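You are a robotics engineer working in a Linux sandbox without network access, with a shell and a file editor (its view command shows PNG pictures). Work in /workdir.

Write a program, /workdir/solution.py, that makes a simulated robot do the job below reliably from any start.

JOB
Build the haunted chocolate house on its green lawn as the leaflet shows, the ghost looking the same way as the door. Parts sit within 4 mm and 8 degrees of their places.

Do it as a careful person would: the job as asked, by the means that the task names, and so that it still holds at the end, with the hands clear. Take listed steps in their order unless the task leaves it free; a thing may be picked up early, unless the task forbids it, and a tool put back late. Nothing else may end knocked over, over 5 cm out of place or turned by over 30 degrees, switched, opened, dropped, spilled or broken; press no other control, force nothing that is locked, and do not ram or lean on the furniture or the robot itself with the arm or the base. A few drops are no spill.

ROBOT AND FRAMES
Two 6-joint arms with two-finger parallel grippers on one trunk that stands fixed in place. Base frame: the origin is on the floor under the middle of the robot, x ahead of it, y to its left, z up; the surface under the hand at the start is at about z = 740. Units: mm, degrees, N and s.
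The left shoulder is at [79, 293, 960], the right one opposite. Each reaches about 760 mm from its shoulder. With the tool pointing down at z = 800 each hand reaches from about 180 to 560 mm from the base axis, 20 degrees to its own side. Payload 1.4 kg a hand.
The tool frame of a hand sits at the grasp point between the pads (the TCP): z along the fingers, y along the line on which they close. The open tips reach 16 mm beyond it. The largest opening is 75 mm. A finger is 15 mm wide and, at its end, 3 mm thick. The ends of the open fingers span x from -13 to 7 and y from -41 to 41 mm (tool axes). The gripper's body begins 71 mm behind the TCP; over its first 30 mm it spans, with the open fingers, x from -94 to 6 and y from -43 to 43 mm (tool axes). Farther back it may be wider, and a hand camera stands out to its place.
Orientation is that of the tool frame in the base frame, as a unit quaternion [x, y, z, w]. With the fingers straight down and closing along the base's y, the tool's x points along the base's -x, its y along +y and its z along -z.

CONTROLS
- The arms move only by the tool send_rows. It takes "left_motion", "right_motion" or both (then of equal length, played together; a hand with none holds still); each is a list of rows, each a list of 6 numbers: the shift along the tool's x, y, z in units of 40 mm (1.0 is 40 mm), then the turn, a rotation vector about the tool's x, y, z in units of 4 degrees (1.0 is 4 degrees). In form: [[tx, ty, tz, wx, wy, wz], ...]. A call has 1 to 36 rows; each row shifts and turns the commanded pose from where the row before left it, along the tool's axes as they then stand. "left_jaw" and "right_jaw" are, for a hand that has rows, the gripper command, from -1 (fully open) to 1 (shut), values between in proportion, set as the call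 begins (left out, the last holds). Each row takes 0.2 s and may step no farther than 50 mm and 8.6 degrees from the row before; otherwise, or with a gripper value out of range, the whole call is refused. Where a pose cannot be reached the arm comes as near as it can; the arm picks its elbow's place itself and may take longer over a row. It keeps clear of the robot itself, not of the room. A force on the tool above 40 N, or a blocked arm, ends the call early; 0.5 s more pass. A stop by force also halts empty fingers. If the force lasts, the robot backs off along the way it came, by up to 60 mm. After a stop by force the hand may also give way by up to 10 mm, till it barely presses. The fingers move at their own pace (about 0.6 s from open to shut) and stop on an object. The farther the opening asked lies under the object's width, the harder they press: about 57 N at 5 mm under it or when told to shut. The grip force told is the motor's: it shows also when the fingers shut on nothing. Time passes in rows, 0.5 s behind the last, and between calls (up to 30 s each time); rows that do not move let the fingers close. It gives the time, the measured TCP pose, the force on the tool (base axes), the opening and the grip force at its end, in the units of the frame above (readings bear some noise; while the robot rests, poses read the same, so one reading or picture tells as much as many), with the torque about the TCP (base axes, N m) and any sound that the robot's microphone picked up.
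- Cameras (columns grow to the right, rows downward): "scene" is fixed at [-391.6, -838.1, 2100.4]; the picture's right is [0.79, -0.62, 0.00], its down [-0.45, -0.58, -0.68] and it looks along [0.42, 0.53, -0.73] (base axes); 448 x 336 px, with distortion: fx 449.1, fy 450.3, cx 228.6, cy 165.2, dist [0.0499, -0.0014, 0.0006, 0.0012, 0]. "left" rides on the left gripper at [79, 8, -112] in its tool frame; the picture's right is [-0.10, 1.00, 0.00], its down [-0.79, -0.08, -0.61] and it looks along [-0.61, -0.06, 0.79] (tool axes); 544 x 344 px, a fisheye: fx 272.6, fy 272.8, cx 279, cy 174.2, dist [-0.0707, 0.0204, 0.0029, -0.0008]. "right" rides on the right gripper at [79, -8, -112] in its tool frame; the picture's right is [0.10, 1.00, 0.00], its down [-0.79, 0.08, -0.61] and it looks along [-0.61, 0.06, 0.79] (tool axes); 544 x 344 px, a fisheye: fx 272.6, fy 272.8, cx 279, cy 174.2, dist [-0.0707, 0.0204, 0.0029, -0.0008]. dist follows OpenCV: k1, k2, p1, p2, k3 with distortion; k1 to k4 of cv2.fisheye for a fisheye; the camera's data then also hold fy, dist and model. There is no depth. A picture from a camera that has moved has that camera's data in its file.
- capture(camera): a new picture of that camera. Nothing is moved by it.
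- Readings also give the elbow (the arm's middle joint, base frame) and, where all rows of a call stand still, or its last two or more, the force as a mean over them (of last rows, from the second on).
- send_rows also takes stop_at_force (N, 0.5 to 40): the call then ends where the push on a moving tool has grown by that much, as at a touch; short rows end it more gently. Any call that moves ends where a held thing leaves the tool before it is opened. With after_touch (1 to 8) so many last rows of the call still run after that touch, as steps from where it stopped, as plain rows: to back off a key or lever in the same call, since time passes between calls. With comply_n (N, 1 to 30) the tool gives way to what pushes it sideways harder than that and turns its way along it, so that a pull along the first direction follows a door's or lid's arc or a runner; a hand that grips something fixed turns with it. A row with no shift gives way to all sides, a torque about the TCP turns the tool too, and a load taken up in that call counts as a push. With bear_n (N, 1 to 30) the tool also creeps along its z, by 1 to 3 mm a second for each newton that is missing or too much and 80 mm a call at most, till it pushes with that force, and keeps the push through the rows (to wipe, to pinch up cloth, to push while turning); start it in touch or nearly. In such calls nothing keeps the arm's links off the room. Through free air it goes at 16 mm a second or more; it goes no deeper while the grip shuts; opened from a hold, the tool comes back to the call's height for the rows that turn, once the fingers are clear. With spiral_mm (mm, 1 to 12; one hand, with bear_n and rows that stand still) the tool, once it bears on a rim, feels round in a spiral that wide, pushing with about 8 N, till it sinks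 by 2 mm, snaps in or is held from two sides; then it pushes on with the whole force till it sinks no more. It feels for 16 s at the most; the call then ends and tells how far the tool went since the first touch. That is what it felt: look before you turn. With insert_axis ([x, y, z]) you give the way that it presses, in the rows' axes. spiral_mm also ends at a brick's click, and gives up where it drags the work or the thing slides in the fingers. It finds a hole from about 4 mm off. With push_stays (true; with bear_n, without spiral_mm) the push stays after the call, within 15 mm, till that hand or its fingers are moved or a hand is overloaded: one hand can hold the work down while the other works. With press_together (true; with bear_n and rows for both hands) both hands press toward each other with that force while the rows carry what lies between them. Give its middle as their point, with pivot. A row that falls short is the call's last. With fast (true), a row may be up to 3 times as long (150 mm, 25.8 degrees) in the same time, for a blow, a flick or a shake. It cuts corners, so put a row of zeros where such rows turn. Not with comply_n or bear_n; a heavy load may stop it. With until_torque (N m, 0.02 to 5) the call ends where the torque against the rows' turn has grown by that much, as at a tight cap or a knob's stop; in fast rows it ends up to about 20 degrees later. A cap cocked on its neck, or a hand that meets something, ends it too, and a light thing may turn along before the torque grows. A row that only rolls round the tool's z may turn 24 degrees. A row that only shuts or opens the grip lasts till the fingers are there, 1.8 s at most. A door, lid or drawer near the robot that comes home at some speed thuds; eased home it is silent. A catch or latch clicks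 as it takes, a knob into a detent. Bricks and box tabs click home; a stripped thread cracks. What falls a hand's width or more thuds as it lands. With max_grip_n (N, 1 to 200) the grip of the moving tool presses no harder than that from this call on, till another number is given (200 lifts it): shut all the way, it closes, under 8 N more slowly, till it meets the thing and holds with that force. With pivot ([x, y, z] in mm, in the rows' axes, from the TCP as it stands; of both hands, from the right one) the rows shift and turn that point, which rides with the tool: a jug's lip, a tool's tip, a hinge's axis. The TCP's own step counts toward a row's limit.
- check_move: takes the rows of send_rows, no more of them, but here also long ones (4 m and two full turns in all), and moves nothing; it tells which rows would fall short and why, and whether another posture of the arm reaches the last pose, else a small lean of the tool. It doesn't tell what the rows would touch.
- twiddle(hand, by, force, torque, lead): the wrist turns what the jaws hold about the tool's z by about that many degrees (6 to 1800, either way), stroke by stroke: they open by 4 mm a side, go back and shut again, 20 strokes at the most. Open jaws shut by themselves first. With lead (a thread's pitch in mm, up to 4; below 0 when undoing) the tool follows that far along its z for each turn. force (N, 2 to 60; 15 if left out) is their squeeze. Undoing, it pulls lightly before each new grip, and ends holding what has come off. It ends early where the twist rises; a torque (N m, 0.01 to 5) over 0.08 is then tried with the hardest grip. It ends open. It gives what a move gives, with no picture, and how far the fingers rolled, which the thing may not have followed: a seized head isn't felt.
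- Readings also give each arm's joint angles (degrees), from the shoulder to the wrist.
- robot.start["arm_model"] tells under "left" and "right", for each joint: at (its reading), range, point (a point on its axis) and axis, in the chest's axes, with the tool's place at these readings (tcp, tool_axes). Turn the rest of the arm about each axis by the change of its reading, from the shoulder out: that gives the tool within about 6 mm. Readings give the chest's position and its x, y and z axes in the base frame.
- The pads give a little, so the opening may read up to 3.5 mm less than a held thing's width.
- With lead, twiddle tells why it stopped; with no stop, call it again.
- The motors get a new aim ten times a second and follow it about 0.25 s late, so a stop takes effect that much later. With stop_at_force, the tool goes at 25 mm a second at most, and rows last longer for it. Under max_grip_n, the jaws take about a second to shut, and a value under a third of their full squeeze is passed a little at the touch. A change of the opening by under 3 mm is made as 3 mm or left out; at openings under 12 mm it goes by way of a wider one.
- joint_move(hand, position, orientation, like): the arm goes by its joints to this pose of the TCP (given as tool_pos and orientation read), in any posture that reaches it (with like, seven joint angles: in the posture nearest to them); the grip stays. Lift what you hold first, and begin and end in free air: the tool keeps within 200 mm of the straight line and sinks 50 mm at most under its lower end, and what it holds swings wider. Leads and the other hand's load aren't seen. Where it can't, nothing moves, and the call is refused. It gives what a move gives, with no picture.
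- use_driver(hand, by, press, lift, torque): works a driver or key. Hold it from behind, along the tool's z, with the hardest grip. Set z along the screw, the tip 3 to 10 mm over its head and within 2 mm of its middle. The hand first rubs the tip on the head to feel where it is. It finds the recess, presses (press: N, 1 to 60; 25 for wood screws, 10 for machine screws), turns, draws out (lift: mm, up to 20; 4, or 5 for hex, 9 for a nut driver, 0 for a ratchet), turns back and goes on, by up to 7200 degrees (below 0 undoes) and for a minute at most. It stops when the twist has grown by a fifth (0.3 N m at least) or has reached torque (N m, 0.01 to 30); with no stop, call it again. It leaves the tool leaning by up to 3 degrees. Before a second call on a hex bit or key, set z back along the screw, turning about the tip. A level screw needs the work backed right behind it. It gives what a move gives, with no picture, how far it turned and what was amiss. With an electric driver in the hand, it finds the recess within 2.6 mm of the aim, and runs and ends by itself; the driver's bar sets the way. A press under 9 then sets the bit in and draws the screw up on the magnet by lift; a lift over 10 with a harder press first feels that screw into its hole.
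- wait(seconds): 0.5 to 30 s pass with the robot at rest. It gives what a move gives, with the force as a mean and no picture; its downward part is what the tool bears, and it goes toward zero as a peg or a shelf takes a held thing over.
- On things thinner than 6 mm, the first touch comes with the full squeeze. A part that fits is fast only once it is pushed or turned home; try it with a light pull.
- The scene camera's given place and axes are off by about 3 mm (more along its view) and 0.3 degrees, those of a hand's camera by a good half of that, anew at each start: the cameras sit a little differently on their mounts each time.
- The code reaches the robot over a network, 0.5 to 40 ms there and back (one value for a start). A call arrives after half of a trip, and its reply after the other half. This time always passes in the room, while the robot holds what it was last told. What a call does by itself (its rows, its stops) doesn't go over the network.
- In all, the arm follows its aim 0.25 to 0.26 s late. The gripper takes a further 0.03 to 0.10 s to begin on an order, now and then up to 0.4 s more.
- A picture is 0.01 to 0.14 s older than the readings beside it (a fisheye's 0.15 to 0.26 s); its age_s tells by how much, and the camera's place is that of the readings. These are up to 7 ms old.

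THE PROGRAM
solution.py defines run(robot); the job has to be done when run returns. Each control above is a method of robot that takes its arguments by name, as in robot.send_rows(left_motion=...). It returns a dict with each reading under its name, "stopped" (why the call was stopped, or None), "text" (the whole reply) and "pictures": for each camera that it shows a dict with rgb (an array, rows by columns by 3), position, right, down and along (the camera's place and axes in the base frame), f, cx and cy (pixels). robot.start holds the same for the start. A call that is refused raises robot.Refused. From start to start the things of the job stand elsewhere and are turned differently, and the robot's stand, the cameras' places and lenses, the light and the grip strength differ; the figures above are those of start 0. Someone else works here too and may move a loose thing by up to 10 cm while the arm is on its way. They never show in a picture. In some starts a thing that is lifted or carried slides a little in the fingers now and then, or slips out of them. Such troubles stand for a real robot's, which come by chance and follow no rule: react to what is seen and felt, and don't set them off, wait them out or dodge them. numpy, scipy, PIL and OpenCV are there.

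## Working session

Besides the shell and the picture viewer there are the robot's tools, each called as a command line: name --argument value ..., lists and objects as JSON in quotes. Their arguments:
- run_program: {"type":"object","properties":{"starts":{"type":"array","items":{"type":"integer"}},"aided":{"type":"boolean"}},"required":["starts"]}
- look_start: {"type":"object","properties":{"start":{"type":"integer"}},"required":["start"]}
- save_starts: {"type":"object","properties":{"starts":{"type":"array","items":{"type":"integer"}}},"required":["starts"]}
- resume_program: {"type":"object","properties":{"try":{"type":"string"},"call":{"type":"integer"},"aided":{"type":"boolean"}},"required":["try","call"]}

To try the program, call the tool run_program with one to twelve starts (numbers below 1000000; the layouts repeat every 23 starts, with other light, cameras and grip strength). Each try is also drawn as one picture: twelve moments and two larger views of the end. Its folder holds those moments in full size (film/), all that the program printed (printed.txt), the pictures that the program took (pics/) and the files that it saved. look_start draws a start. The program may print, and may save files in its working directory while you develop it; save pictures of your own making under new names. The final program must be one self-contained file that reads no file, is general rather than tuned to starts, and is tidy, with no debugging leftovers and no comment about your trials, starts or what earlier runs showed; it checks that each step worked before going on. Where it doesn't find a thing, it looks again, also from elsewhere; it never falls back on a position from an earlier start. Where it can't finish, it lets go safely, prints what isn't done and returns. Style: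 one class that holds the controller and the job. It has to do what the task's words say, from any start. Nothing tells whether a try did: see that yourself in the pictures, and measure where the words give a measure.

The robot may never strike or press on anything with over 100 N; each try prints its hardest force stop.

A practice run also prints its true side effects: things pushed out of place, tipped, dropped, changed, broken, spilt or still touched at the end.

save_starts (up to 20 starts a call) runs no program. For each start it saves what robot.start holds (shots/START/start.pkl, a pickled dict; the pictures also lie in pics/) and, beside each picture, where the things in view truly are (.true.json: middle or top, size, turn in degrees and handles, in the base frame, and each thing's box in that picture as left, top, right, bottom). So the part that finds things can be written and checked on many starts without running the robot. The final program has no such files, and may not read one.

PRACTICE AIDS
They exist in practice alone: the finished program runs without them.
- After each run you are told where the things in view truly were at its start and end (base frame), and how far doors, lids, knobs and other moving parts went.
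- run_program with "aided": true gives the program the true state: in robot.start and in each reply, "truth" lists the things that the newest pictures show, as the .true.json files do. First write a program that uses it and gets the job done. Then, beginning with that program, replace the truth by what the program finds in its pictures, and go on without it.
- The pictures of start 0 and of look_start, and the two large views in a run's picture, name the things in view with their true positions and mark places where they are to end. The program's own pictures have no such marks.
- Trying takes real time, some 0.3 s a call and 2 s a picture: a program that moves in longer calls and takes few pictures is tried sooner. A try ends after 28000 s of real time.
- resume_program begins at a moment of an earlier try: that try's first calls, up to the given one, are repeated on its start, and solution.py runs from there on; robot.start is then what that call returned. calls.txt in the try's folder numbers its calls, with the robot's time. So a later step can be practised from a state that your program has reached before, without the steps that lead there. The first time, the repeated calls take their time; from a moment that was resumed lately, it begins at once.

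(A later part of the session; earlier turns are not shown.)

View /tmp/m.png

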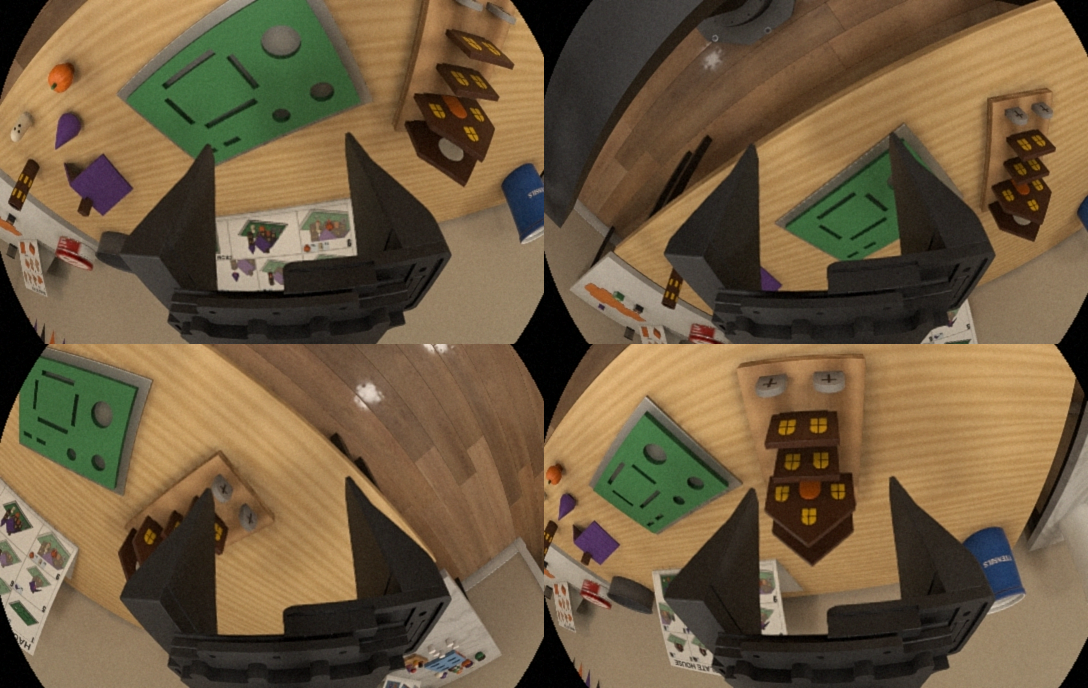

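```bash
cd /workdir && export OMP_NUM_THREADS=1 OPENBLAS_NUM_THREADS=1; cat > sb.py <<'E'
# replay the survey's views; hook for block search tests: sb.py RUN...
from lk import *
def survey_views(run):
    log=pickle.load(open(f'runs/{run}/calls.pkl','rb'))
    caps=[c for c in log if c[1]=='capture']
    files=pics(run);files=files[len(files)-len(caps):]
    def pic(f):
        d=json.load(open(f[:-4]+'.json'));d['rgb']=np.array(Image.open(f).convert('RGB'));return d
    start=dict(pickle.load(open('shots/19/start.pkl','rb')))
    start['pictures']={h:pic(f'runs/{run}/pics/000_{h}.png') for h in SIDE}
    for h in SIDE:
        P=start['pictures'][h];M=None
    first=log[0][3]
    ck=pickle.load(open(sorted(glob.glob(f'runs/{run}/ck*survey.pkl'))[0],'rb'))
    for h in SIDE:
        tool=Builder.camera_pose(start['pictures'][h]);m=ck['arms'][h].mount.copy()
        T=tool@np.linalg.inv(m);start[h+'_tool_pos']=T[:3,3];start[h+'_orientation']=Rotation.from_matrix(T[:3,:3]).as_quat()
    class Done(Exception): pass
    class S(Builder):
        k=0
        def look_at(s,*a):
            n,_,args,rep=caps[s.k];s.take_readings(log[n-2][3]);s.k+=1
            s.robot.capture=lambda camera:dict(pictures={camera:pic(files[s.k-1])})
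            return s.look(s.arms[args['camera']])
        def seek(s,thing,views):
            if thing is s.block and not hasattr(s,'views'): s.views=views;raise Done
            return super().seek(thing,views)
    b=S(Record(start=start))
    try: b.survey()
    except Done: pass
    T={t['name']:t for c in caps[:b.k] for t in c[3]['truth']}
    return b,T
if __name__=='__main__':
  for run in sys.argv[1:]:
    b,T=survey_views(run);t=T.get('slotted block') or T['side wall']
    t0=time.time();stands,stride=b.stands_shown(b.block,b.views)
    out=[(*(s[:2,3]-t['centre'][:2]).round().astype(int).tolist(),int((as_step(s)[5]-t['yaw']+180)%360-180)) for s in stands]
    print(run,t['name'][:4],'stride %.0f'%stride,out,'%.1fs'%(time.time()-t0),flush=True)
E
time python3 sb.py 030_start57 030_start55 030_start63 030_start64 030_start70 030_start69; grep -n "WORK_AREA =\|WORK_AREA," src/p1.py
```

```text
030_start57 slot stride 22 [(134, -65, -15), (112, 23, 74), (-372, -197, -165), (200, -21, 14)] 0.6s
030_start55 slot stride 22 [(150, 62, 23), (-4, 18, 173), (172, -4, -7), (84, 84, 83)] 0.6s
030_start63 slot stride 22 [(145, 12, -4), (101, -54, -94), (13, 12, 176), (79, 78, 86)] 0.5s
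030_start64 slot stride 22 [(151, 85, 3), (129, 19, -27), (-289, -465, 153), (41, -3, -147)] 0.6s
030_start70 slot stride 22 [(140, -13, 4), (206, 9, 4), (52, 9, -175), (74, -57, -115)] 0.7s
030_start69 slot stride 22 [(-217, -707, -129), (3, -3, 171), (69, 41, 111), (91, -47, -9)] 0.7s
457:WORK_AREA = (150, 800), (-470, 640)
real	0m24.639s
user	0m23.306s
sys	0m0.768s
```

```bash
cd /workdir && export OMP_NUM_THREADS=1 OPENBLAS_NUM_THREADS=1; grep -n "^COLOUR\|^SHADES\|^PALETTE" -A3 src/p1.py | cut -c1-200 | head -24; cat > a.py <<'E'
from sb import *
os.makedirs('/tmp/sv',exist_ok=True)
for run in sys.argv[1:]:
    try: b,T=survey_views(run)
    except Exception as e: print(run,e);continue
    d=dict(vars(b));d.pop('robot');pickle.dump((d,T),open(f'/tmp/sv/{run}.pkl','wb'))
E
cd runs; ls -d 027_* 028_* 030_* | xargs -n 18 -P 2 sh -c 'cd ..; python3 a.py "$@"' _; ls /tmp/sv | wc -l; du -sh /tmp/sv
```

```text
138:COLOURS = {
139-    'table': ((-0.70, 0.04, -0.03), (0.08, -0.01, 0.01), (0.12, 0.025, 0.04)),
140-    'wood': ((-1.05, 0.14, -0.15), (-0.15, 0.05, 0.04), (0.15, 0.03, 0.06)),
141-    'green': ((-1.25, -0.70, -0.20), (-0.40, -0.60, 0.02), (0.17, 0.075, 0.06)),
--
153:COLOUR = {name: index for index, name in enumerate(COLOURS)}
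154-DARK, LIGHT, BLUR = np.array(list(COLOURS.values()), np.float32).transpose(1, 0, 2)
155:COLOUR_VOLUME = BLUR.prod(1) * (1 + length((LIGHT - DARK) / BLUR) / 2.5)
156-TO_SHADES = np.array([[1 / 3, 1, 0], [1 / 3, -1, -1], [1 / 3, 0, 1]], np.float32)
157-# What the lawn's green light, or the hand's shadow, may add to a shade.
158-TINTS = np.array([(0, 0, 0), (0, -0.22, -0.03), (0, -0.44, -0.06), (-0.55, 0, 0)], np.float32)
36
4.3G	/tmp/sv
```

```bash
cd /workdir && export OMP_NUM_THREADS=1 OPENBLAS_NUM_THREADS=1; df -h /tmp /workdir | cut -c1-80; cat > /tmp/e.py <<'E'
import sys; sys.path.insert(0,'/workdir')
from ed import F
F('p2').sub('''        members = [(member.shape, self.place(member)) for member in self.family(thing)]
        thing.pose = None
        inner =''','''        members = [(member.shape, self.place(member)) for member in self.family(thing)]
        thing.pose, dull = None, ('wood', 'grey', 'white') if thing is self.block and len(members) > 3 else ('wood',)
        inner =''')
F('p2').sub('''if colour != 'wood'])
        inner = inner[''','''if colour not in dull])
        inner = inner[''')
F('p2').sub('''shape.colours} - {COLOUR['wood']})''','''shape.colours} - {COLOUR[name] for name in dull})''')
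E
python3 /tmp/e.py; cat > a.py <<'E'
from sb import *
def loadsv(f):
    d,T=pickle.load(open(f,'rb'));b=Builder.__new__(Builder);vars(b).update(d)
    for t in b.things: t.shape=MODELS[t.kind]
    return b,T
if __name__=='__main__':
  for f in sorted(glob.glob('/tmp/sv/*.pkl')):
    b,T=loadsv(f);t=T.get('slotted block')
    if not t: continue
    stands,stride=b.stands_shown(b.block,b.views)
    print(f[11:-4][-2:],[int(length(s[:2,3]-t['centre'][:2])) for s in stands],end='; ',flush=True)
E
cp a.py sv2.py; python3 a.py
```

```text
Filesystem      Size  Used Avail Use% Mounted on
/dev/vda        252G   32G   50G  40% /
/dev/vda        252G   32G   50G  40% /Traceback (most recent call last):
  File "/workdir/a.py", line 10, in <module>
    stands,stride=b.stands_shown(b.block,b.views)
                  ~~~~~~~~~~~~~~^^^^^^^^^^^^^^^^^
  File "/tmp/sol_lk.py", line 1026, in stands_shown
    colours = sorted({colour for shape, _ in members for colour in shape.colours} - {COLOUR[name] for name in dull})
                                                                                     ~~~~~~^^^^^^
KeyError: 'white'
```

```bash
cd /workdir && export OMP_NUM_THREADS=1 OPENBLAS_NUM_THREADS=1; sed -n 138,152p src/p1.py | cut -d: -f1 | tr -d '\n'; echo; sed -n 296,325p src/p1.py | cut -c1-170
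```

```text
COLOURS = {    'table'    'wood'    'green'    'moss'    'hole'    'grey'    'brown'    'yellow'    'orange'    'purple'    'cream'    'paper'    'black'}

GABLE = (plate([(55, 9.5), (55, 68), (0, 118)]), 'brown'), tab(40)
MODELS = {
    'lawn': model(
        (box((-140, 140), (-100, 100), (0, 6)), 'grey'), (box((-125, 125), (-85, 85), (6, 15.98)), 'moss'),
        marks=[(box((-125, 125), (-85, 85), (15.9, 16)), 'green'),
               slot(-25, 63, 81, 9, 16), slot(-25, -19, 81, 9, 16), slot(-76, 22, 9, 53, 16), slot(26, 22, 9, 53, 16),
               slot(-96, -60, 27, 9, 16), slot(-54, -60, 27, 9, 16),
               socket(88, -48, 14.5), socket(28, -56, 11.5), socket(80, 32, 20.5)]),
    'block': model((box((-65, 65), (-115, 115), (0, 18)), 'wood')),
    'leaflet': model((np.vstack([plate([(210, 0)], -96.5, -94), plate([(210, 265)], 94, 96.5)]), 'paper')),
    'side wall': model((plate([(36, 9.5), (36, 64)]), 'brown'), tab(26),
                       marks=[window(-16, 25, 52), window(16, 25, 52)]),
    'moon gable': model(*GABLE, marks=[(plate(arc(20, 64, range(-90, 91, 18)), -4.6, 4.6), 'cream')]),
    'door gable': model(*GABLE, marks=[window(-35.5, 31, 56), window(35.5, 31, 56), window(0, 69, 92),
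                                       (plate([(14, 11)] + arc(14, 38), -6.6, -4), 'orange')]),
    'tombstone': model((plate([(15, 9.5)] + arc(15, 29)), 'grey'), tab(13, 'grey')),
    'roof': model(roof_slope(-1), roof_slope(1), (box((-9.6, 9.6), (-9.6, 9.6), (59, 91.8)), 'brown')),
    'tower': model((lathe([(19.9, 0), (19.9, 118)]), 'brown')),
    'spire': model((lathe([(22.8, 9), (22.8, 19), (1.6, 64.5)]), 'purple'), peg(13.5, 'purple', 9)),
    'ghost': model((lathe([(16.8, 9.5), (15, 20)]), 'cream'),
                   (lathe([(15, 20)] + arc(13.6, 43, height=15)), 'cream'), peg(14, 'cream')),
    'pumpkin': model((lathe([(12.5, 10), (17.4, 14), (19.6, 20), (19.6, 26), (16.6, 33.8), (9.5, 38.5)]), 'orange'),
                     peg(10.8, 'orange'), (lathe([(2.9, 38), (2.7, 45.6)], sides=8), 'green')),
    'fingertips': dark([tip - [0.7, 0, 1.5] for tip in gripper_bodies(OPEN)[-2:]]),
}


@functools.lru_cache(maxsize=None)
def surface(kind, count=200):
```

```bash
cd /workdir && export OMP_NUM_THREADS=1 OPENBLAS_NUM_THREADS=1; sed -i "s/('wood', 'grey', 'white') if/('wood', 'grey', 'cream') if/" src/p2.py; python3 a.py
```

```text
35 [53, 117, 689, 659]; 36 [49, 109, 44, 148]; 37 [58, 146, 140, 7]; 38 [81, 6, 149, 75]; 39 [140, 77, 27, 193]; 40 [58, 95, 145, 14]; 41 [88, 19, 154, 106]; 43 [100, 12, 62, 321]; 44 [56, 131, 144, 97]; 45 [405, 53, 141, 483]; 46 [53, 134, 642, 114]; 88 [58, 145, 64, 134]; 47 [11, 140, 81, 109]; 48 [62, 139, 20, 81]; 49 [8, 96, 102, 135]; 50 [92, 9, 149, 94]; 51 [135, 8, 107, 91]; 52 [52, 150, 110, 650]; 53 [13, 73, 142, 110]; 54 [83, 6, 151, 90]; 59 [1, 69, 117, 148]; 60 [110, 24, 84, 180]; 62 [102, 152, 58, 22]; 67 [131, 56, 144, 32]; 55 [64, 150, 5, 118]; 56 [4, 83, 91, 150]; 57 [50, 148, 111, 857]; 58 [53, 117, 689, 620]; 61 [15, 103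, 88, 141]; 63 [58, 145, 95, 14]; 64 [88, 19, 154, 106]; 66 [83, 12, 139, 84]; 68 [405, 10, 98, 503]; 69 [53, 134, 114, 664]; 70 [140, 11, 75, 129]; 71 [64, 10, 123, 95]; 
```

```bash
cd /workdir && export OMP_NUM_THREADS=1 OPENBLAS_NUM_THREADS=1; cat > /tmp/e.py <<'E'
import sys; sys.path.insert(0,'/workdir')
from ed import F
F('p2').sub('''        """Upright poses on the table at which a thing's colours show in these views, the best first, and their spacing."""''',
'''        """Spots on the table at which an upright thing's colours show in these views, the best first, and their spacing.

        Each spot comes as the thing's poses there, turned about the middle of its colours.
        """''')
F('p2').sub('''        grid, found, best = table_grid(LEAFLET_AREA if thing is self.leaflet else WORK_AREA, stride), [], []
        for yaw in self.yaws(thing, 30):
            points = (grid[:, None] + apply(turn(Z, yaw), np.vstack([inner, outer]))).astype(np.float32)
''','''        grid, found, best = table_grid(LEAFLET_AREA if thing is self.leaflet else WORK_AREA, stride), [], []
        centred = shift(y=-inner[:, 1].mean() * (thing is self.block))
        for yaw in self.yaws(thing, 30):
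            points = (grid[:, None] + apply(turn(Z, yaw) @ centred, np.vstack([inner, outer]))).astype(np.float32)
''')
F('p2').sub('''            found += [(score[k], shift(*grid[k]) @ turn(Z, yaw)) for k in np.argsort(-score)[:40]]
        for score, stand in sorted(found, key=lambda entry: -entry[0]):
            if score > 0.08 and all(length((stand - other)[:3, 3]) > 3 * stride for other in best):
                best.append(stand)
        return best[:4], stride
''','''            found += [(score[k], grid[k], yaw) for k in np.argsort(-score)[:40]]
        for score, spot, yaw in sorted(found, key=lambda entry: -entry[0]):
            if score > 0.08 and all(length(spot - other) > 3 * stride for other, _ in best):
                best.append((spot, yaw))
        yaws = self.yaws(thing, 15)
        return [shift(*spot) @ turn(Z, np.roll(yaws, -np.searchsorted(yaws, yaw))) @ centred for spot, yaw in best[:5]], stride
''')
F('p2').sub('''        for stand in stands:
            self.suppose(thing, stand, stride)
            ranked, matches = self.facing(thing, views), []
            for yaw in self.yaws(thing, 15) if ranked else ():
                self.follow(ranked[0].arm, ranked[0].joints)
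                self.suppose(thing, shift(*stand[:3, 3]) @ turn(Z, yaw), stride)
''','''        for poses in stands:
            self.suppose(thing, poses[0], stride)
            ranked, matches = self.facing(thing, views), []
            for pose in poses if ranked else ():
                self.follow(ranked[0].arm, ranked[0].joints)
                self.suppose(thing, pose, stride)
''')
E
python3 /tmp/e.py; grep -n "stands_shown" src/*.py | cut -c1-120; cat > a.py <<'E'
from sv2 import *
class C(Builder):
    def confirm(s,th,v):
        r=super().confirm(th,v);s.sc.append(r);return r
for f in sorted(glob.glob('/tmp/sv/*.pkl'))[int(sys.argv[1])::2]:
    b,T=loadsv(f);t=T.get('slotted block');b.__class__=C;b.sc=[]
    if not t: continue
    t0=time.time();b.seek(b.block,b.views)
    print(f[-6:-4],' '.join('%.0f'%(100*v) for v in b.sc),'err',int(length(b.block.pose[:2,3]-t['centre'][:2])),'%.0fs'%(time.time()-t0),end='; ',flush=True)
E
python3 a.py 0 > /tmp/o0 & python3 a.py 1 > /tmp/o1; wait; cat /tmp/o0 /tmp/o1; echo; for k in lawn roof tower spire ghost pumpkin; do echo -n "$k: "; grep -h "seek $k.*\[" runs/0{27,28,30}_*/log.txt | sed -E 's/ +/ /g; s/\[[^s]*seek [a-z]*//; s/\[.*//' | awk '{m=0; for(i=1;i<=NF;i++){ if($i>m) m=$i}; print m}' | sort | head -8 | tr '\n' ' '; echo; done
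```

```text
src/p2.py:521:    def stands_shown(self, thing, views):
src/p2.py:592:        stands, stride = self.stands_shown(thing, views)
35 84 84 39 err 2 2s; 37 88 89 34 err 5 2s; 39 85 56 36 err 3 2s; 41 87 88 87 err 2 2s; 44 91 91 39 err 5 2s; 46 92 92 92 err 3 2s; 47 89 89 49 err 3 2s; 49 88 88 39 err 2 2s; 51 51 51 23 88 88 88 err 4 3s; 53 89 89 89 err 2 2s; 59 80 80 34 err 0 2s; 62 86 55 86 err 3 2s; 55 87 87 34 err 7 2s; 57 86 86 20 err 1 2s; 61 81 82 33 err 4 2s; 64 86 86 42 err 3 2s; 68 90 90 90 err 3 2s; 70 87 54 87 err 3 2s; 36 87 87 55 err 0 2s; 38 85 85 84 err 2 2s; 40 88 88 40 err 6 2s; 43 87 87 33 err 2 2s; 45 90 89 90 err 3 2s; 88 89 90 49 err 5 2s; 48 83 83 83 err 2 2s; 50 89 90 89 err 5 2s; 52 90 90 89 err 2 2s; 54 86 87 86 err 5 2s; 60 84 84 84 err 3 2s; 67 83 83 37 err 4 2s; 56 89 89 89 err 0 2s; 58 84 84 83 err 0 2s; 63 89 89 40 err 4 2s; 66 85 84 38 err 2 2s; 69 89 90 90 err 2 2s; 71 82 84 85 err 4 2s; 
lawn: 0.84 0.84 0.84 0.84 0.84 0.85 0.85 0.86 
roof: 0.88 0.89 0.91 0.91 0.91 0.91 0.91 0.92 
tower: 0.73 0.75 0.75 0.75 0.76 0.76 0.76 0.77 
spire: 0.77 0.81 0.82 0.83 0.83 0.83 0.86 0.86 
ghost: 0.56 0.71 0.74 0.74 0.74 0.75 0.75 0.75 
pumpkin: 0.68 0.72 0.72 0.74 0.75 0.75 0.75 0.76 
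```

```bash
cd /workdir && export OMP_NUM_THREADS=1 OPENBLAS_NUM_THREADS=1; cat > /tmp/e.py <<'E'
import sys; sys.path.insert(0,'/workdir')
from ed import F
F('p2').sub('''        best = 0.5, blank
        for poses in stands:''','''        best = 0.6 if thing.kind in TRAYS else 0.5, blank
        for poses in stands:''')
F('p4').sub('''                    self.play(arm, self.paced(arm, postures, 0.3), pressing=True)
''','''                    lag = self.play(arm, self.paced(arm, postures, 0.3), pressing=True)
                    if length(lag[:3]) > 5:
                        self.slide(arm, shift(*tools[-1, :3, :3] @ -lag[:3] * [1, 1, 0]) @ tools[-1], 0.3, pressing=True)
''')
E
python3 /tmp/e.py; grep -E "TAKE|INSERT|PLACED|Trouble|watch from" runs/030_start63/log.txt | head -16 | sed -E 's/ +/ /g' | cut -c1-120; cat ii.py | head -20 | cut -c1-200
```

```text
[26 38.0] TAKE lawn left lean -8 [ 88.1 -11.2 25.3] w 49 gap 66.0 cost 6.4
[42 73.7] TAKE lawn left lean -8 [ 88.1 -11.2 25.3] w 49 gap 66.0 cost 6.3
[58 92.0] TAKE side wall left lean 24 [ 0. 0. 54.] w 8 gap 32.0 cost 7.2
[71 123.7] watch from 279 side 0.92 up 0.38 10.6s
[74 124.7] INSERT side wall
[105 162.2] PLACED side wall [ 0.7 -0.4 -1.6 -1.3 -0.1 0.5] True
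[105 162.2] TAKE side wall left lean -16 [ 0. 0. 54.] w 8 gap 32.0 cost 6.8
[118 189.9] watch from 348 side 0.86 up 0.39 6.6s
[121 191.0] INSERT side wall
Trouble: the side wall did not go in
[222 292.6] watch from 349 side 0.88 up 0.38 5.8s
[225 293.7] INSERT side wall
Trouble: the side wall did not go in
[314 382.2] watch from 349 side 0.87 up 0.39 6.1s
[317 383.2] INSERT side wall
[355 419.6] PLACED side wall [ 0.1 0.1 -0.8 1. 0.4 -0.2] True
import sys,re
run,n0,n1=sys.argv[1],int(sys.argv[2]),int(sys.argv[3]);row='';k=0
for l in open(f'runs/{run}/log.txt'):
    m=re.match(r'\[(\d+) ',l)
    if not m: 
        if row and n0<=n<=n1: row+=' '+l.strip()[:40]
        continue
    n=int(m[1])
    if not n0<=n<=n1: continue
    l=re.sub(r' +',' ',l).replace('[ ','[').replace('. ',' ').replace('-0 ','0 ')
    p=re.search(r'play (.) (\d+) gap \S+ lag \[(.*?)\] \[(.*?)\] F \[(.*?)\]',l)
    if p:
        if row: print(row)
        row='%d %s%s F%s'%(n,p[1],p[2],[round(float(v)) for v in p[5].split(',')]);row=row.replace(', ',' ');continue
    p=re.search(r'look (.) (.*)',l)
    if p:
        a=re.findall(r'!?\w+:(\d+/\d+)',p[2]);kind=sys.argv[4];own=re.findall(r'!?'+kind+r':\d+/\d+',p[2]);la=re.findall(r'!?lawn:(\d+)/',p[2])
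        row+=' | %s L%s %s'%(p[1],''.join(la),','.join(o.split(':')[1] for o in own));continue
    p=re.search(r'to seat \[(.*?)\]',l)
    if p: row+=' ('+p[1]+')';continue
```

```bash
cd /workdir && export OMP_NUM_THREADS=1 OPENBLAS_NUM_THREADS=1; python3 ii.py 030_start63 118 222 side | cut -c1-200; cat > tw.py <<'E'
# truth of a held thing relative to the lawn: tw.py RUN n0 n1 NAME
import pickle,sys,numpy as np
run,a,b,name=sys.argv[1],int(sys.argv[2]),int(sys.argv[3]),sys.argv[4]
log=pickle.load(open(f'runs/{run}/calls.pkl','rb'));lawn=None;last=None
for c in log:
    if c[1]!='capture': continue
    T=c[3].get('truth') or []
    lawn=next((t for t in T if 'lawn' in t['name']),lawn)
    if a<=c[0]<=b:
        y=np.radians(lawn['yaw']);R=np.array([[np.cos(y),np.sin(y)],[-np.sin(y),np.cos(y)]])
        o=[(np.round(R@(np.array(t['centre'][:2])-lawn['centre'][:2]),1).tolist(),t['foot_top_z'][0]-740,round((t['yaw']-lawn['yaw']+180)%360-180),t['tilt']) for t in T if name in t['name'] and np.hypot(*(np.array(t['centre'][:2])-lawn['centre'][:2]))<170]
        if o!=last and c[0]%2==int(sys.argv[5]) if len(sys.argv)>5 else o!=last: print(c[0],*o)
        last=o
E
python3 tw.py 030_start63 118 175 side | cut -c1-100
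```

```text
118 r19 F[0 -1 1]  watch from 348 side 0.86 up 0.39 6.6s | r L94 96/23,86/86 | l L91 89/108,100/65  INSERT side wall
122 l7 F[1 0 -1] | r L90 84/25,77/77 (-2.7 0.4 14.1 0 5.1 -0.4) | l L92 96/107,98/64 (-3.3 2 14.7 0 4.9 -0.4)
126 l2 F[1 -1 0] | r L93 88/24,82/77 (-2.6 -0.2 16.2 0 5.4 -0.2) | l L93 94/106,100/53 (-2.8 -0.1 16.4 0.1 5.4 -0.2)
130 l13 F[2 -2 3] | r L91 87/23,75/76 (-3.7 -2.5 11.5 -0.3 5.6 -0.2) | l L94 95/107,95/61 (-4 -2.5 11.7 -0.3 6.1 -0.2)
134 l1 F[0 1 2]
135 l5 F[1 -1 0] | r L93 87/23,81/86 (-3.6 -3.8 18.4 -0.5 6 -0.2) | l L93 95/108,92/61 (-4.1 -3.2 18.5 -0.4 6.3 -0.2)
139 l2 F[2 0 -1] | r L93 81/26,78/79 (-1.3 0.8 17.8 0 5.4 -0.4) | l L93 93/106,98/65 (-1.2 0.2 17.7 0 5.8 -0.2)
143 l2 F[-2 1 0] | r L94 92/25,78/78 (-2.3 1.2 17.8 -0.2 5 0.1) | l L93 95/106,98/54 (-2.3 1 17.7 -0.2 5.4 0.1)
147 l13 F[1 -1 -1] | r L91 92/25,76/70 (-3.2 0.4 8.2 -0.2 5 0.1) | l L93 94/109,100/65 (-3.8 0.9 8.5 -0.1 5.5 -0.1)
151 l13 F[-2 2 14] | r L93 96/23,88/68 (0.3 -0.2 9.1 0 0.1 0.1) | l L86 96/114,100/65 (-0.3 -0.4 9.4 -0.1 0.5 0.2)
155 l10 F[-1 2 18] | r L91 91/22,81/78 (-0.8 -0.7 9.3 -0.2 0.2 0.5) | l L85 95/116,100/66 (-1.3 -1 9.5 -0.3 0.5 0.5)
159 l3 F[1 0 4]
160 l5 F[2 -1 -1] | r L91 76/21,81/79 (0.8 -1.5 16.8 -0.5 -0.8 0.5) | l L87 98/112,95/87 (-0.1 -0.6 16.9 -0.1 0.1 0.4)
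164 l7 F[-1 1 -1] | r L91 79/19,85/95 (0.3 -1.8 19.6 -0.2 -5 -0.1) | l L88 94/124,98/84 (0.7 -1.5 19.3 0 -5.2 -0.1)
168 l2 F[0 1 0] | r L92 95/20,82/84 (2.4 -1.3 16 -0.1 -6.2 0.3) | l L87 96/114,99/86 (1.7 -1.3 16.2 -0.1 -5.2 0.2)
172 l13 F[-2 0 4] | r L91 90/21,85/84 (3.8 -2.4 11.8 -0.3 -6.3 0.1) | l L87 94/116,99/86 (2.9 -1.8 12.2 -0.3 -5.7 0.1)
176 l1 F[-2 1 1]
177 l5 F[0 0 0] | r L93 90/21,85/87 (3.4 -1.9 17.6 -0.2 -7 -0.1) | l L89 93/124,96/85 (3.4 -1.7 17.6 -0.1 -6.8 0 )
181 l4 F[0 -1 -1] | r L91 90/21,83/87 (4.2 -0.3 16.7 -0.5 -6.8 0.1) | l L87 94/113,100/68 (3.7 0.2 16.9 -0.4 -6.3 0 )
185 l13 F[0 0 2] | r L92 86/21,81/83 (2.7 -2.2 11.8 -0.4 -5.5 0 ) | l L88 98/118,96/83 (2.3 -2 12.1 -0.5 -5.5 0 )
189 l1 F[-2 2 0]
190 l5 F[0 0 -1] | r L92 91/22,85/92 (3.3 -3.4 20.1 -0.5 -5.5 0 ) | l L92 97/121,100/80 (3 -2.3 20.2 -0.4 -5.6 0 )
194 l2 F[1 0 -1] | r L92 90/21,83/86 (4.7 0.2 17.5 -0.3 -6.4 -0.2) | l L89 93/112,95/86 (4.6 -0.2 17.3 -0.3 -5.8 -0.1)
198 l2 F[1 0 0] | r L93 90/21,80/88 (2.2 -0.4 18.7 0.1 -5.9 0.2) | l L86 97/118,95/86 (2 -0.9 18.8 0 -5.4 0.2)
202 l2 F[0 -1 0] | r L92 95/22,79/89 (3.2 0.8 14 0 -5.6 0.1) | l L87 99/116,97/86 (2.7 1.1 14.1 0.2 -4.9 0.1)
206 l3 F[-2 1 -1] | r L93 90/21,85/86 (1.9 0.3 17.3 -0.2 -5.7 -0.3) | l L87 96/112,99/67 (1.6 0.1 17.3 -0.2 -5.1 -0.3)
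210 l13 F[-2 1 2] | r L94 90/21,80/80 (1.1 -0.1 11.8 0.1 -5.5 -0.3) | l L86 93/117,100/68 (0.4 0.2 12.1 -0.1 -5.2 -0.4)
214 l1 F[-1 1 0]
215 l5 F[1 0 -1] | r L93 84/19,84/93 (0.3 -1.5 20.2 -0.1 -5.4 -0.4) | l L91 96/122,95/73 (0.1 -0.6 20.3 -0.1 -5.7 -0.4) Trouble: the side wall did not go in
219 l5 F[0 0 -1]
220 r19 F[1 0 0]
221 l4 F[2 -1 0]
222 r19 F[0 1 0]  watch from 349 side 0.88 up 0.38 5.8s
120 ([23.6, 21.9], 58.0, -89, 1) ([-76.2, 21.9], 6.0, 91, 0)
124 ([26.7, 22.3], 18.0, -89, 5) ([-76.2, 21.9], 6.0, 91, 0)
128 ([24.6, 21.7], 20.0, -89, 5) ([-76.2, 21.9], 6.0, 91, 0)
132 ([22.6, 22.1], 15.0, -88, 5) ([-76.2, 21.9], 6.0, 91, 0)
137 ([21.6, 22.3], 21.0, -88, 6) ([-76.2, 21.9], 6.0, 91, 0)
141 ([25.2, 19.6], 21.0, -88, 5) ([-76.2, 21.9], 6.0, 91, 0)
145 ([25.4, 20.5], 21.0, -88, 5) ([-76.2, 21.9], 6.0, 91, 0)
149 ([25.6, 21.5], 12.0, -88, 5) ([-76.2, 21.9], 6.0, 91, 0)
153 ([24.6, 21.7], 16.0, -88, 0) ([-76.2, 21.9], 6.0, 91, 0)
157 ([23.8, 22.9], 16.0, -87, 1) ([-76.2, 21.9], 6.0, 91, 0)
162 ([23.6, 21.9], 22.0, -87, 1) ([-76.2, 21.9], 6.0, 91, 0)
166 ([23.0, 24.1], 22.0, -88, 5) ([-76.2, 21.9], 6.0, 91, 0)
170 ([22.8, 23.1], 18.0, -87, 6) ([-76.2, 21.9], 6.0, 91, 0)
174 ([23.6, 21.9], 14.0, -87, 7) ([-75.2, 21.8], 6.0, 91, 0)
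```

```bash
cd /workdir && export OMP_NUM_THREADS=1 OPENBLAS_NUM_THREADS=1; python3 is.py 030 | cut -c1-200; grep -h "truth purple roof" runs/030_*/log.txt | sed -E 's/ +/ /g; s/.*roof//' | cut -c1-22 | tr '\n' ';'; echo; awk '/CHECK/{f=1} f' runs/030_start70/log.txt | grep -E "look|inspected|final roof" | head -12 | cut -c1-170 | sed -E 's/ +/ /g'
```

```text
 wall8 22 -16:6×19^234 -8:6×21^46 0:9×21^46 24:31
      long [('030/63', -16, 234)]
gable8 22 -40:29 -32:21 -24:21,21,93 -16:10×21^21 -8:21 0:21,46,51 8:21,38 16:38
      long [('030/69', -24, 93)]
ghost31 11 -40:25 -24:25 -8:21,29 0:17,28 8:5×29^29
      long []
mpkin39 11 0:25,33 8:21,24,29 16:5×25^33 32:25
      long []
spire46 11 -48:17 -32:21 -24:4×29^33 -16:25,25 0:21,25 8:21
      long []
stone30 14 -56:21,25,42 0:21,32 8:33,40 16:25,59 24:5×42^61
      long []
stone8 8 -16:32,84 8:25,32,33 24:37,44 32:29
      long [('030/68', -16, 84)]
tower40 11 -32:29 -24:21,21,29 -16:5×25^75 0:21 16:17
      long []
 [-24.3 24.8 112. ] -1; [-24.7 22.7 112. ] 0.; [-25.5 20.3 112. ] 0.; [-25.5 21.3 112. ] 1.; [-24.4 21. 112. ] 1.0; [-25.8 21. 112. ] 0.0; [-24.6 22.1 112. ] 0.; [-25.7 21.1 112. ] -1; [-24. 20.6 112. ] 0.0; [-25.6 21.5 112. ] 1.; [-26. 18.4 112. ] 1.0; [-25.4 20.6 112. ] 1.;
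[660 934.2] look r lawn:86/22 tomb:94/18 tomb:90/10 side:54/26 door:24/41 roof:37/110 towe:62/16 spir:100/29 ghos:100/21 pump:71/35 2.6s
[663 937.7] look r lawn:88/26 tomb:95/20 tomb:89/9 side:65/31 !door:74/27 moon:25/4 roof:90/125 towe:76/21 spir:98/51 ghos:100/6 pump:86/36 2.4s
[667 947.6] look l lawn:72/88 tomb:95/21 tomb:96/23 side:90/21 door:95/21 moon:100/4 roof:80/123 towe:100/5 spir:100/32 ghos:88/16 pump:85/26 3.0s
[670 952.2] look l lawn:93/108 tomb:100/10 tomb:100/14 door:87/54 roof:98/132 towe:53/17 spir:100/41 ghos:100/23 pump:82/22 2.5s
[670 952.2] inspected side:0/0 side:0/0 moon:0/0 door:87/54 roof:98/130 towe:53/17 spir:100/41 tomb:100/10 tomb:100/14 pump:82/22 ghos:100/23
[673 956.1] look l lawn:76/199 tomb:100/16 tomb:100/15 side:90/21 door:59/17 moon:100/8 roof:65/48 towe:90/21 spir:100/13 ghos:91/47 pump:62/32 3.1s
[673 956.1] final roof [ 0.2 11.7 -0.2 0.4 -0. -0.2] False
[676 962.0] look l lawn:100/99 roof:94/138 towe:19/16 spir:100/50 ghos:94/17 2.5s
[679 964.6] look l lawn:98/105 door:50/4 roof:96/158 towe:43/14 spir:100/54 ghos:100/21 2.8s
[682 967.6] look l lawn:96/117 door:76/51 roof:97/177 towe:62/21 spir:95/60 ghos:93/29 pump:100/14 2.7s
[688 978.8] look r lawn:97/58 tomb:50/6 tomb:0/2 side:0/3 side:43/7 door:43/21 moon:60/5 roof:96/112 towe:67/6 spir:77/22 ghos:75/20 pump:45/20 3.2s
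[689 978.8] look l lawn:74/57 door:67/30 roof:96/251 towe:70/10 spir:100/51 ghos:100/12 2.2s
```

```bash
cd /workdir && export OMP_NUM_THREADS=1 OPENBLAS_NUM_THREADS=1; python3 tw.py 030_start70 250 735 roof | cut -c1-60 | awk '{printf "%s; ", $0}'; echo; grep -E "TAKE|PLACED" runs/030_start70/log.txt | sed -n '15,40p' | sed -E 's/ +/ /g' | cut -c1-90
```

```text
251; 284 ([-15.0, 19.5], 113.0, 1, 1); 288 ([-22.6, 22.1], 76.0, 0, 1); 292 ([-24.6, 21.7], 70.0, 1, 0); 296 ([-25.8, 22.5], 66.0, 1, 0); 302 ([-25.6, 21.5], 66.0, 1, 0); 334 ([-25.4, 20.5], 66.0, 1, 0); 340 ([-25.2, 19.6], 66.0, 1, 0); 375 ([-26.2, 19.4], 66.0, 1, 0); 376 ([-26.0, 18.4], 66.0, 1, 0); 380 ([-25.8, 17.4], 66.0, 1, 0); 409 ([-25.6, 16.4], 66.0, 1, 0); 419 ([-25.4, 15.4], 66.0, 1, 0); 455 ([-25.2, 14.5], 66.0, 1, 0); 465 ([-25.4, 15.4], 66.0, 1, 0); 528 ([-25.2, 14.5], 66.0, 1, 0); 531 ([-25.0, 13.5], 66.0, 1, 0); 539 ([-25.8, 12.3], 66.0, 1, 0); 639 ([-25.6, 11.3], 66.0, 1, 0); 653 ([-25.4, 10.3], 66.0, 1, 0); 688 ([-25.4, 15.4], 115.0, 1, 0); 692 ([-25.4, 20.5], 81.0, 1, 0); 696 ([-27.3, 20.2], 68.0, 0, 0); 700 ([-25.8, 22.5], 71.0, 0, 0); 704 ([-25.6, 21.5], 71.0, 0, 0); 708 ([-26.4, 20.3], 66.0, 0, 0); 709 ([-26.2, 19.4], 66.0, 0, 0); 714 ([-26.0, 18.4], 66.0, 1, 0); 
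[344 472.3] PLACED tower [ 0.4 -0.1 0.2 0.8 0.6 -0.1] True
[344 472.3] TAKE spire right lean -16 [ 0. 0. 22.] w 46 gap 70.0 cost 9.7
[385 521.6] PLACED spire [0.5 0.2 0.1 0.1 0.1 0. ] True
[385 521.6] TAKE tombstone left lean -56 [ 0. 0. 36.] w 30 gap 54.0 cost 10.0
[423 582.8] PLACED tombstone [-0.2 0.2 0.6 -0.1 -0.3 0.2] True
[423 582.8] TAKE tombstone left lean 8 [ 0. 0. 47.] w 8 gap 32.0 cost 8.7
[473 655.4] PLACED tombstone [ 0.3 -0.2 0.2 -1.1 0.3 -0.1] True
[473 655.4] TAKE pumpkin right lean 0 [ 0. 0. 31.] w 39.5 gap 63.5 cost 6.2
[500 691.3] TAKE pumpkin right lean 16 [ 0. 0. 31.] w 39.5 gap 63.5 cost 8.4
[539 750.3] PLACED pumpkin [-0.4 0. 1.6 0.3 -0.3 -0.5] True
[539 750.3] TAKE ghost right lean -32 [ 0. 0. 33.] w 31 gap 55.0 cost 7.5
[569 799.0] TAKE ghost right lean 90 [ 0.4 -2.9 15. ] w 33 gap 57.0 pinch cost 9.0
[585 822.8] TAKE ghost left lean -16 [ 0. 0. 33.] w 31 gap 47 over cost 3.8
[616 867.3] TAKE ghost left lean 8 [ 0. 0. 33.] w 31 gap 55.0 cost 6.6
[657 930.9] PLACED ghost [-0. 0.2 1. -1.5 0.2 0.9] True
[673 956.1] TAKE roof left lean -16 [ 0. 0. 81.] w 19 gap 43.0 cost 6.4
[714 999.0] PLACED roof [ 0.1 2.3 0.3 0.2 -1.4 -0.2] True
```

```bash
cd /workdir && export OMP_NUM_THREADS=1 OPENBLAS_NUM_THREADS=1; cat > cr.py <<'E'
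# roof creep: cr.py PREFIX...
import pickle,sys,glob,re,numpy as np
for run in sorted(sum((glob.glob(f'runs/{p}*') for p in sys.argv[1:]),[])):
    L=open(run+'/log.txt').read();m=re.search(r'\[(\d+) [\d.]+\] PLACED roof',L)
    if not m: continue
    stop=re.search(r'\[(\d+) [\d.]+\] TAKE roof',L[m.end():]);stop=int(stop[1]) if stop else 1e9
    log=pickle.load(open(run+'/calls.pkl','rb'));lawn=None;S=[];G={};t=0
    for c in log:
        if c[1]!='capture': t=c[3].get('t',t);continue
        T=c[3].get('truth') or []
        lawn=next((t for t in T if 'lawn' in t['name']),lawn)
        if not int(m[1])-8<=c[0]<=stop: continue
        y=np.radians(lawn['yaw']);R=np.array([[np.cos(y),np.sin(y)],[-np.sin(y),np.cos(y)]])
        for e in T:
            p=R@(np.array(e['centre'][:2])-lawn['centre'][:2])
            if 'roof' in e['name'] and e['foot_top_z'][0]<807.5: S.append((t,p[1]-22,(e['yaw']-lawn['yaw']+90)%180-90))
            if 'gable' in e['name']: G.setdefault(e['name'][0],[]).append((p[1]-(63 if 'moon' in e['name'] else -19),p[0]+25,e['tilt']))
    S=np.array(S);k=np.polyfit(S[:,0],S[:,1],1)[0]
    print(run[5:].replace('_start','/'),'y %.1f -> %.1f'%(S[:3,1].mean(),S[-3:,1].mean()),'%.1f/500s'%(500*k),'yaw %.1f'%S[:,2].mean(),*[f'{n} {np.mean(v,0).round(1)}'.replace('  ',' ') for n,v in sorted(G.items())])
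E
python3 cr.py 027 028 030
```

```text
027/35 y 0.1 -> -1.9 -0.3/500s yaw 0.1 d [-0.1 0.1 0. ] m [ 0.4 -0.5 0.1]
027/36 y 0.2 -> -0.8 -2.9/500s yaw 0.0 d [0.1 0.3 0. ] m [0.4 0.4 0. ]
027/37 y -0.9 -> -0.9 -0.0/500s yaw 0.0 d [0.8 0. 0. ] m [0.4 0.1 0. ]
027/38 y 0.3 -> 0.3 -0.0/500s yaw 0.5 d [0.2 0.2 0. ] m [ 0.4 -0.5 0. ]
027/39 y 0.2 -> -0.7 -0.4/500s yaw 0.0 d [-0.4 -0.9 0. ] m [ 0.3 -0.7 0. ]
027/40 y -0.9 -> -0.9 -0.0/500s yaw 0.0 d [0.1 0.1 0. ] m [0.1 0.6 0. ]
027/41 y -1.0 -> -2.0 -0.9/500s yaw 0.0 d [-0.2 -0.9 0. ] m [-0.5 -0.8 0. ]
027/43 y 1.9 -> 1.9 -0.0/500s yaw 0.0 d [-0.4 1.1 0. ] m [-0.6 0.1 0. ]
027/44 y 3.1 -> 7.6 7.3/500s yaw -1.0 d [0.1 0.1 0.1] m [0.8 0.8 1. ]
027/45 y -1.6 -> -1.6 -0.0/500s yaw -1.0 d [ 0.3 -0.7 0. ] m [-0.4 0.5 0. ]
027/46 y 3.0 -> 3.0 -0.0/500s yaw 1.0 d [1. 0.8 0. ] m [ 0.1 -0.1 0. ]
027/88 y 1.0 -> -0.3 -3.0/500s yaw 1.0 d [0.1 0.9 0. ] m [-0.  0.1 0. ]
028/47 y 0.5 -> -0.5 -1.4/500s yaw 0.0 d [ 0.2 -0.2 0. ] m [-0.3 -0.  0. ]
028/48 y -0.4 -> -0.4 -0.0/500s yaw 0.0 d [-0.4 0.3 0. ] m [-0.4 -0.1 0. ]
028/49 y 1.0 -> 1.0 0.0/500s yaw -1.0 d [-0.2 -0.3 0. ] m [-0.7 0.7 0. ]
028/50 y -1.3 -> -5.5 -4.9/500s yaw 0.0 d [-0.9 -0.6 0.6] m [-0. -1.2 0. ]
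028/51 y -1.5 -> -1.5 0.0/500s yaw 0.0 d [-0.6 -0.3 0. ] m [-1.5 -0.9 0. ]
028/52 y -2.3 -> -4.4 -1.9/500s yaw 0.0 d [0.2 0.3 0. ] m [-0.1 -0.1 0. ]
028/53 y 0.7 -> -1.3 -1.5/500s yaw 0.0 d [-0.3 -0.2 0. ] m [ 0. -0.4 0. ]
028/54 y 1.5 -> 1.5 0.0/500s yaw -0.9 d [ 0. -0.2 0. ] m [-0.2 1.  0. ]
028/59 y 0.3 -> 0.3 -0.0/500s yaw 0.0 d [0.3 0.4 0. ] m [-0.6 -0.3 0. ]
028/60 y -1.7 -> -0.7 1.4/500s yaw 0.0 d [ 0.2 -0.7 0. ] m [-0.6 0.5 0. ]
028/67 y 3.9 -> 3.9 0.0/500s yaw 0.0 d [-0.4 0.6 0. ] m [-0.3 0.6 0. ]
030/55 y 2.8 -> 1.7 -0.6/500s yaw 0.0 d [0.6 0.1 0. ] m [0.7 0.6 0. ]
030/56 y 0.7 -> 0.7 -0.0/500s yaw 0.0 d [0.3 0.2 0. ] m [-0.3 0.2 0. ]
030/58 y -1.7 -> -2.7 -0.7/500s yaw 0.0 d [-0.2 -0.3 0. ] m [-1.1 -0.4 0. ]
030/61 y -0.7 -> -0.7 -0.0/500s yaw 1.0 d [0.2 0.2 0. ] m [ 0.4 -0.5 0. ]
030/63 y -0.8 -> -0.6 0.6/500s yaw 0.2 d [0. 0.9 0.1] m [-0.5 0.1 0. ]
030/64 y -1.1 -> -0.9 0.1/500s yaw 0.0 d [-0.2 -0.1 0. ] m [-0.4 -0.4 0. ]
030/66 y 0.1 -> 0.1 -0.0/500s yaw 0.0 d [-0.5 -0.4 0. ] m [-0.6 0.6 0. ]
030/68 y -0.9 -> -0.9 -0.0/500s yaw 0.0 d [-0.2 -0.6 0. ] m [ 1.1 -0.3 0. ]
030/69 y -1.1 -> -0.6 1.5/500s yaw 0.0 d [0.1 1.3 0. ] m [-0.8 0.4 0. ]
030/70 y 0.2 -> -11.7 -10.1/500s yaw 1.0 d [-0.5 -0.2 0. ] m [-0.9 -1.3 0. ]
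030/71 y -1.4 -> -1.4 -0.0/500s yaw 1.0 d [-0.4 0.3 0. ] m [-0.4 -1.1 0. ]
```

```bash
cd /workdir && export OMP_NUM_THREADS=1 OPENBLAS_NUM_THREADS=1; cat > fr.py <<'E'
# final estimates against truth: fr.py PREFIX...
import pickle,sys,glob,re,numpy as np
out=[]
for run in sorted(sum((glob.glob(f'runs/{p}*') for p in sys.argv[1:]),[])):
    L=open(run+'/log.txt').read();log=pickle.load(open(run+'/calls.pkl','rb'))
    for m in re.finditer(r'\[ *(\d+) +[\d.]+\] final roof \[(.*?)\]',L):
        est=float(m[2].split()[1]);lawn=None;ys=[]
        for c in log:
            if c[1]!='capture' or c[0]>int(m[1]): continue
            T=c[3].get('truth') or []
            lawn=next((t for t in T if 'lawn' in t['name']),lawn)
            y=np.radians(lawn['yaw']) if lawn else 0;R=np.array([[np.cos(y),np.sin(y)],[-np.sin(y),np.cos(y)]])
            ys+=[(R@(np.array(e['centre'][:2])-lawn['centre'][:2]))[1]-22 for e in T if 'roof' in e['name'] and lawn]
        out.append('%s %.1f/%.1f'%(run[-2:],est,ys[-1]))
print('; '.join(out))
E
python3 fr.py 027 028 030
```

```text
(no output)
```

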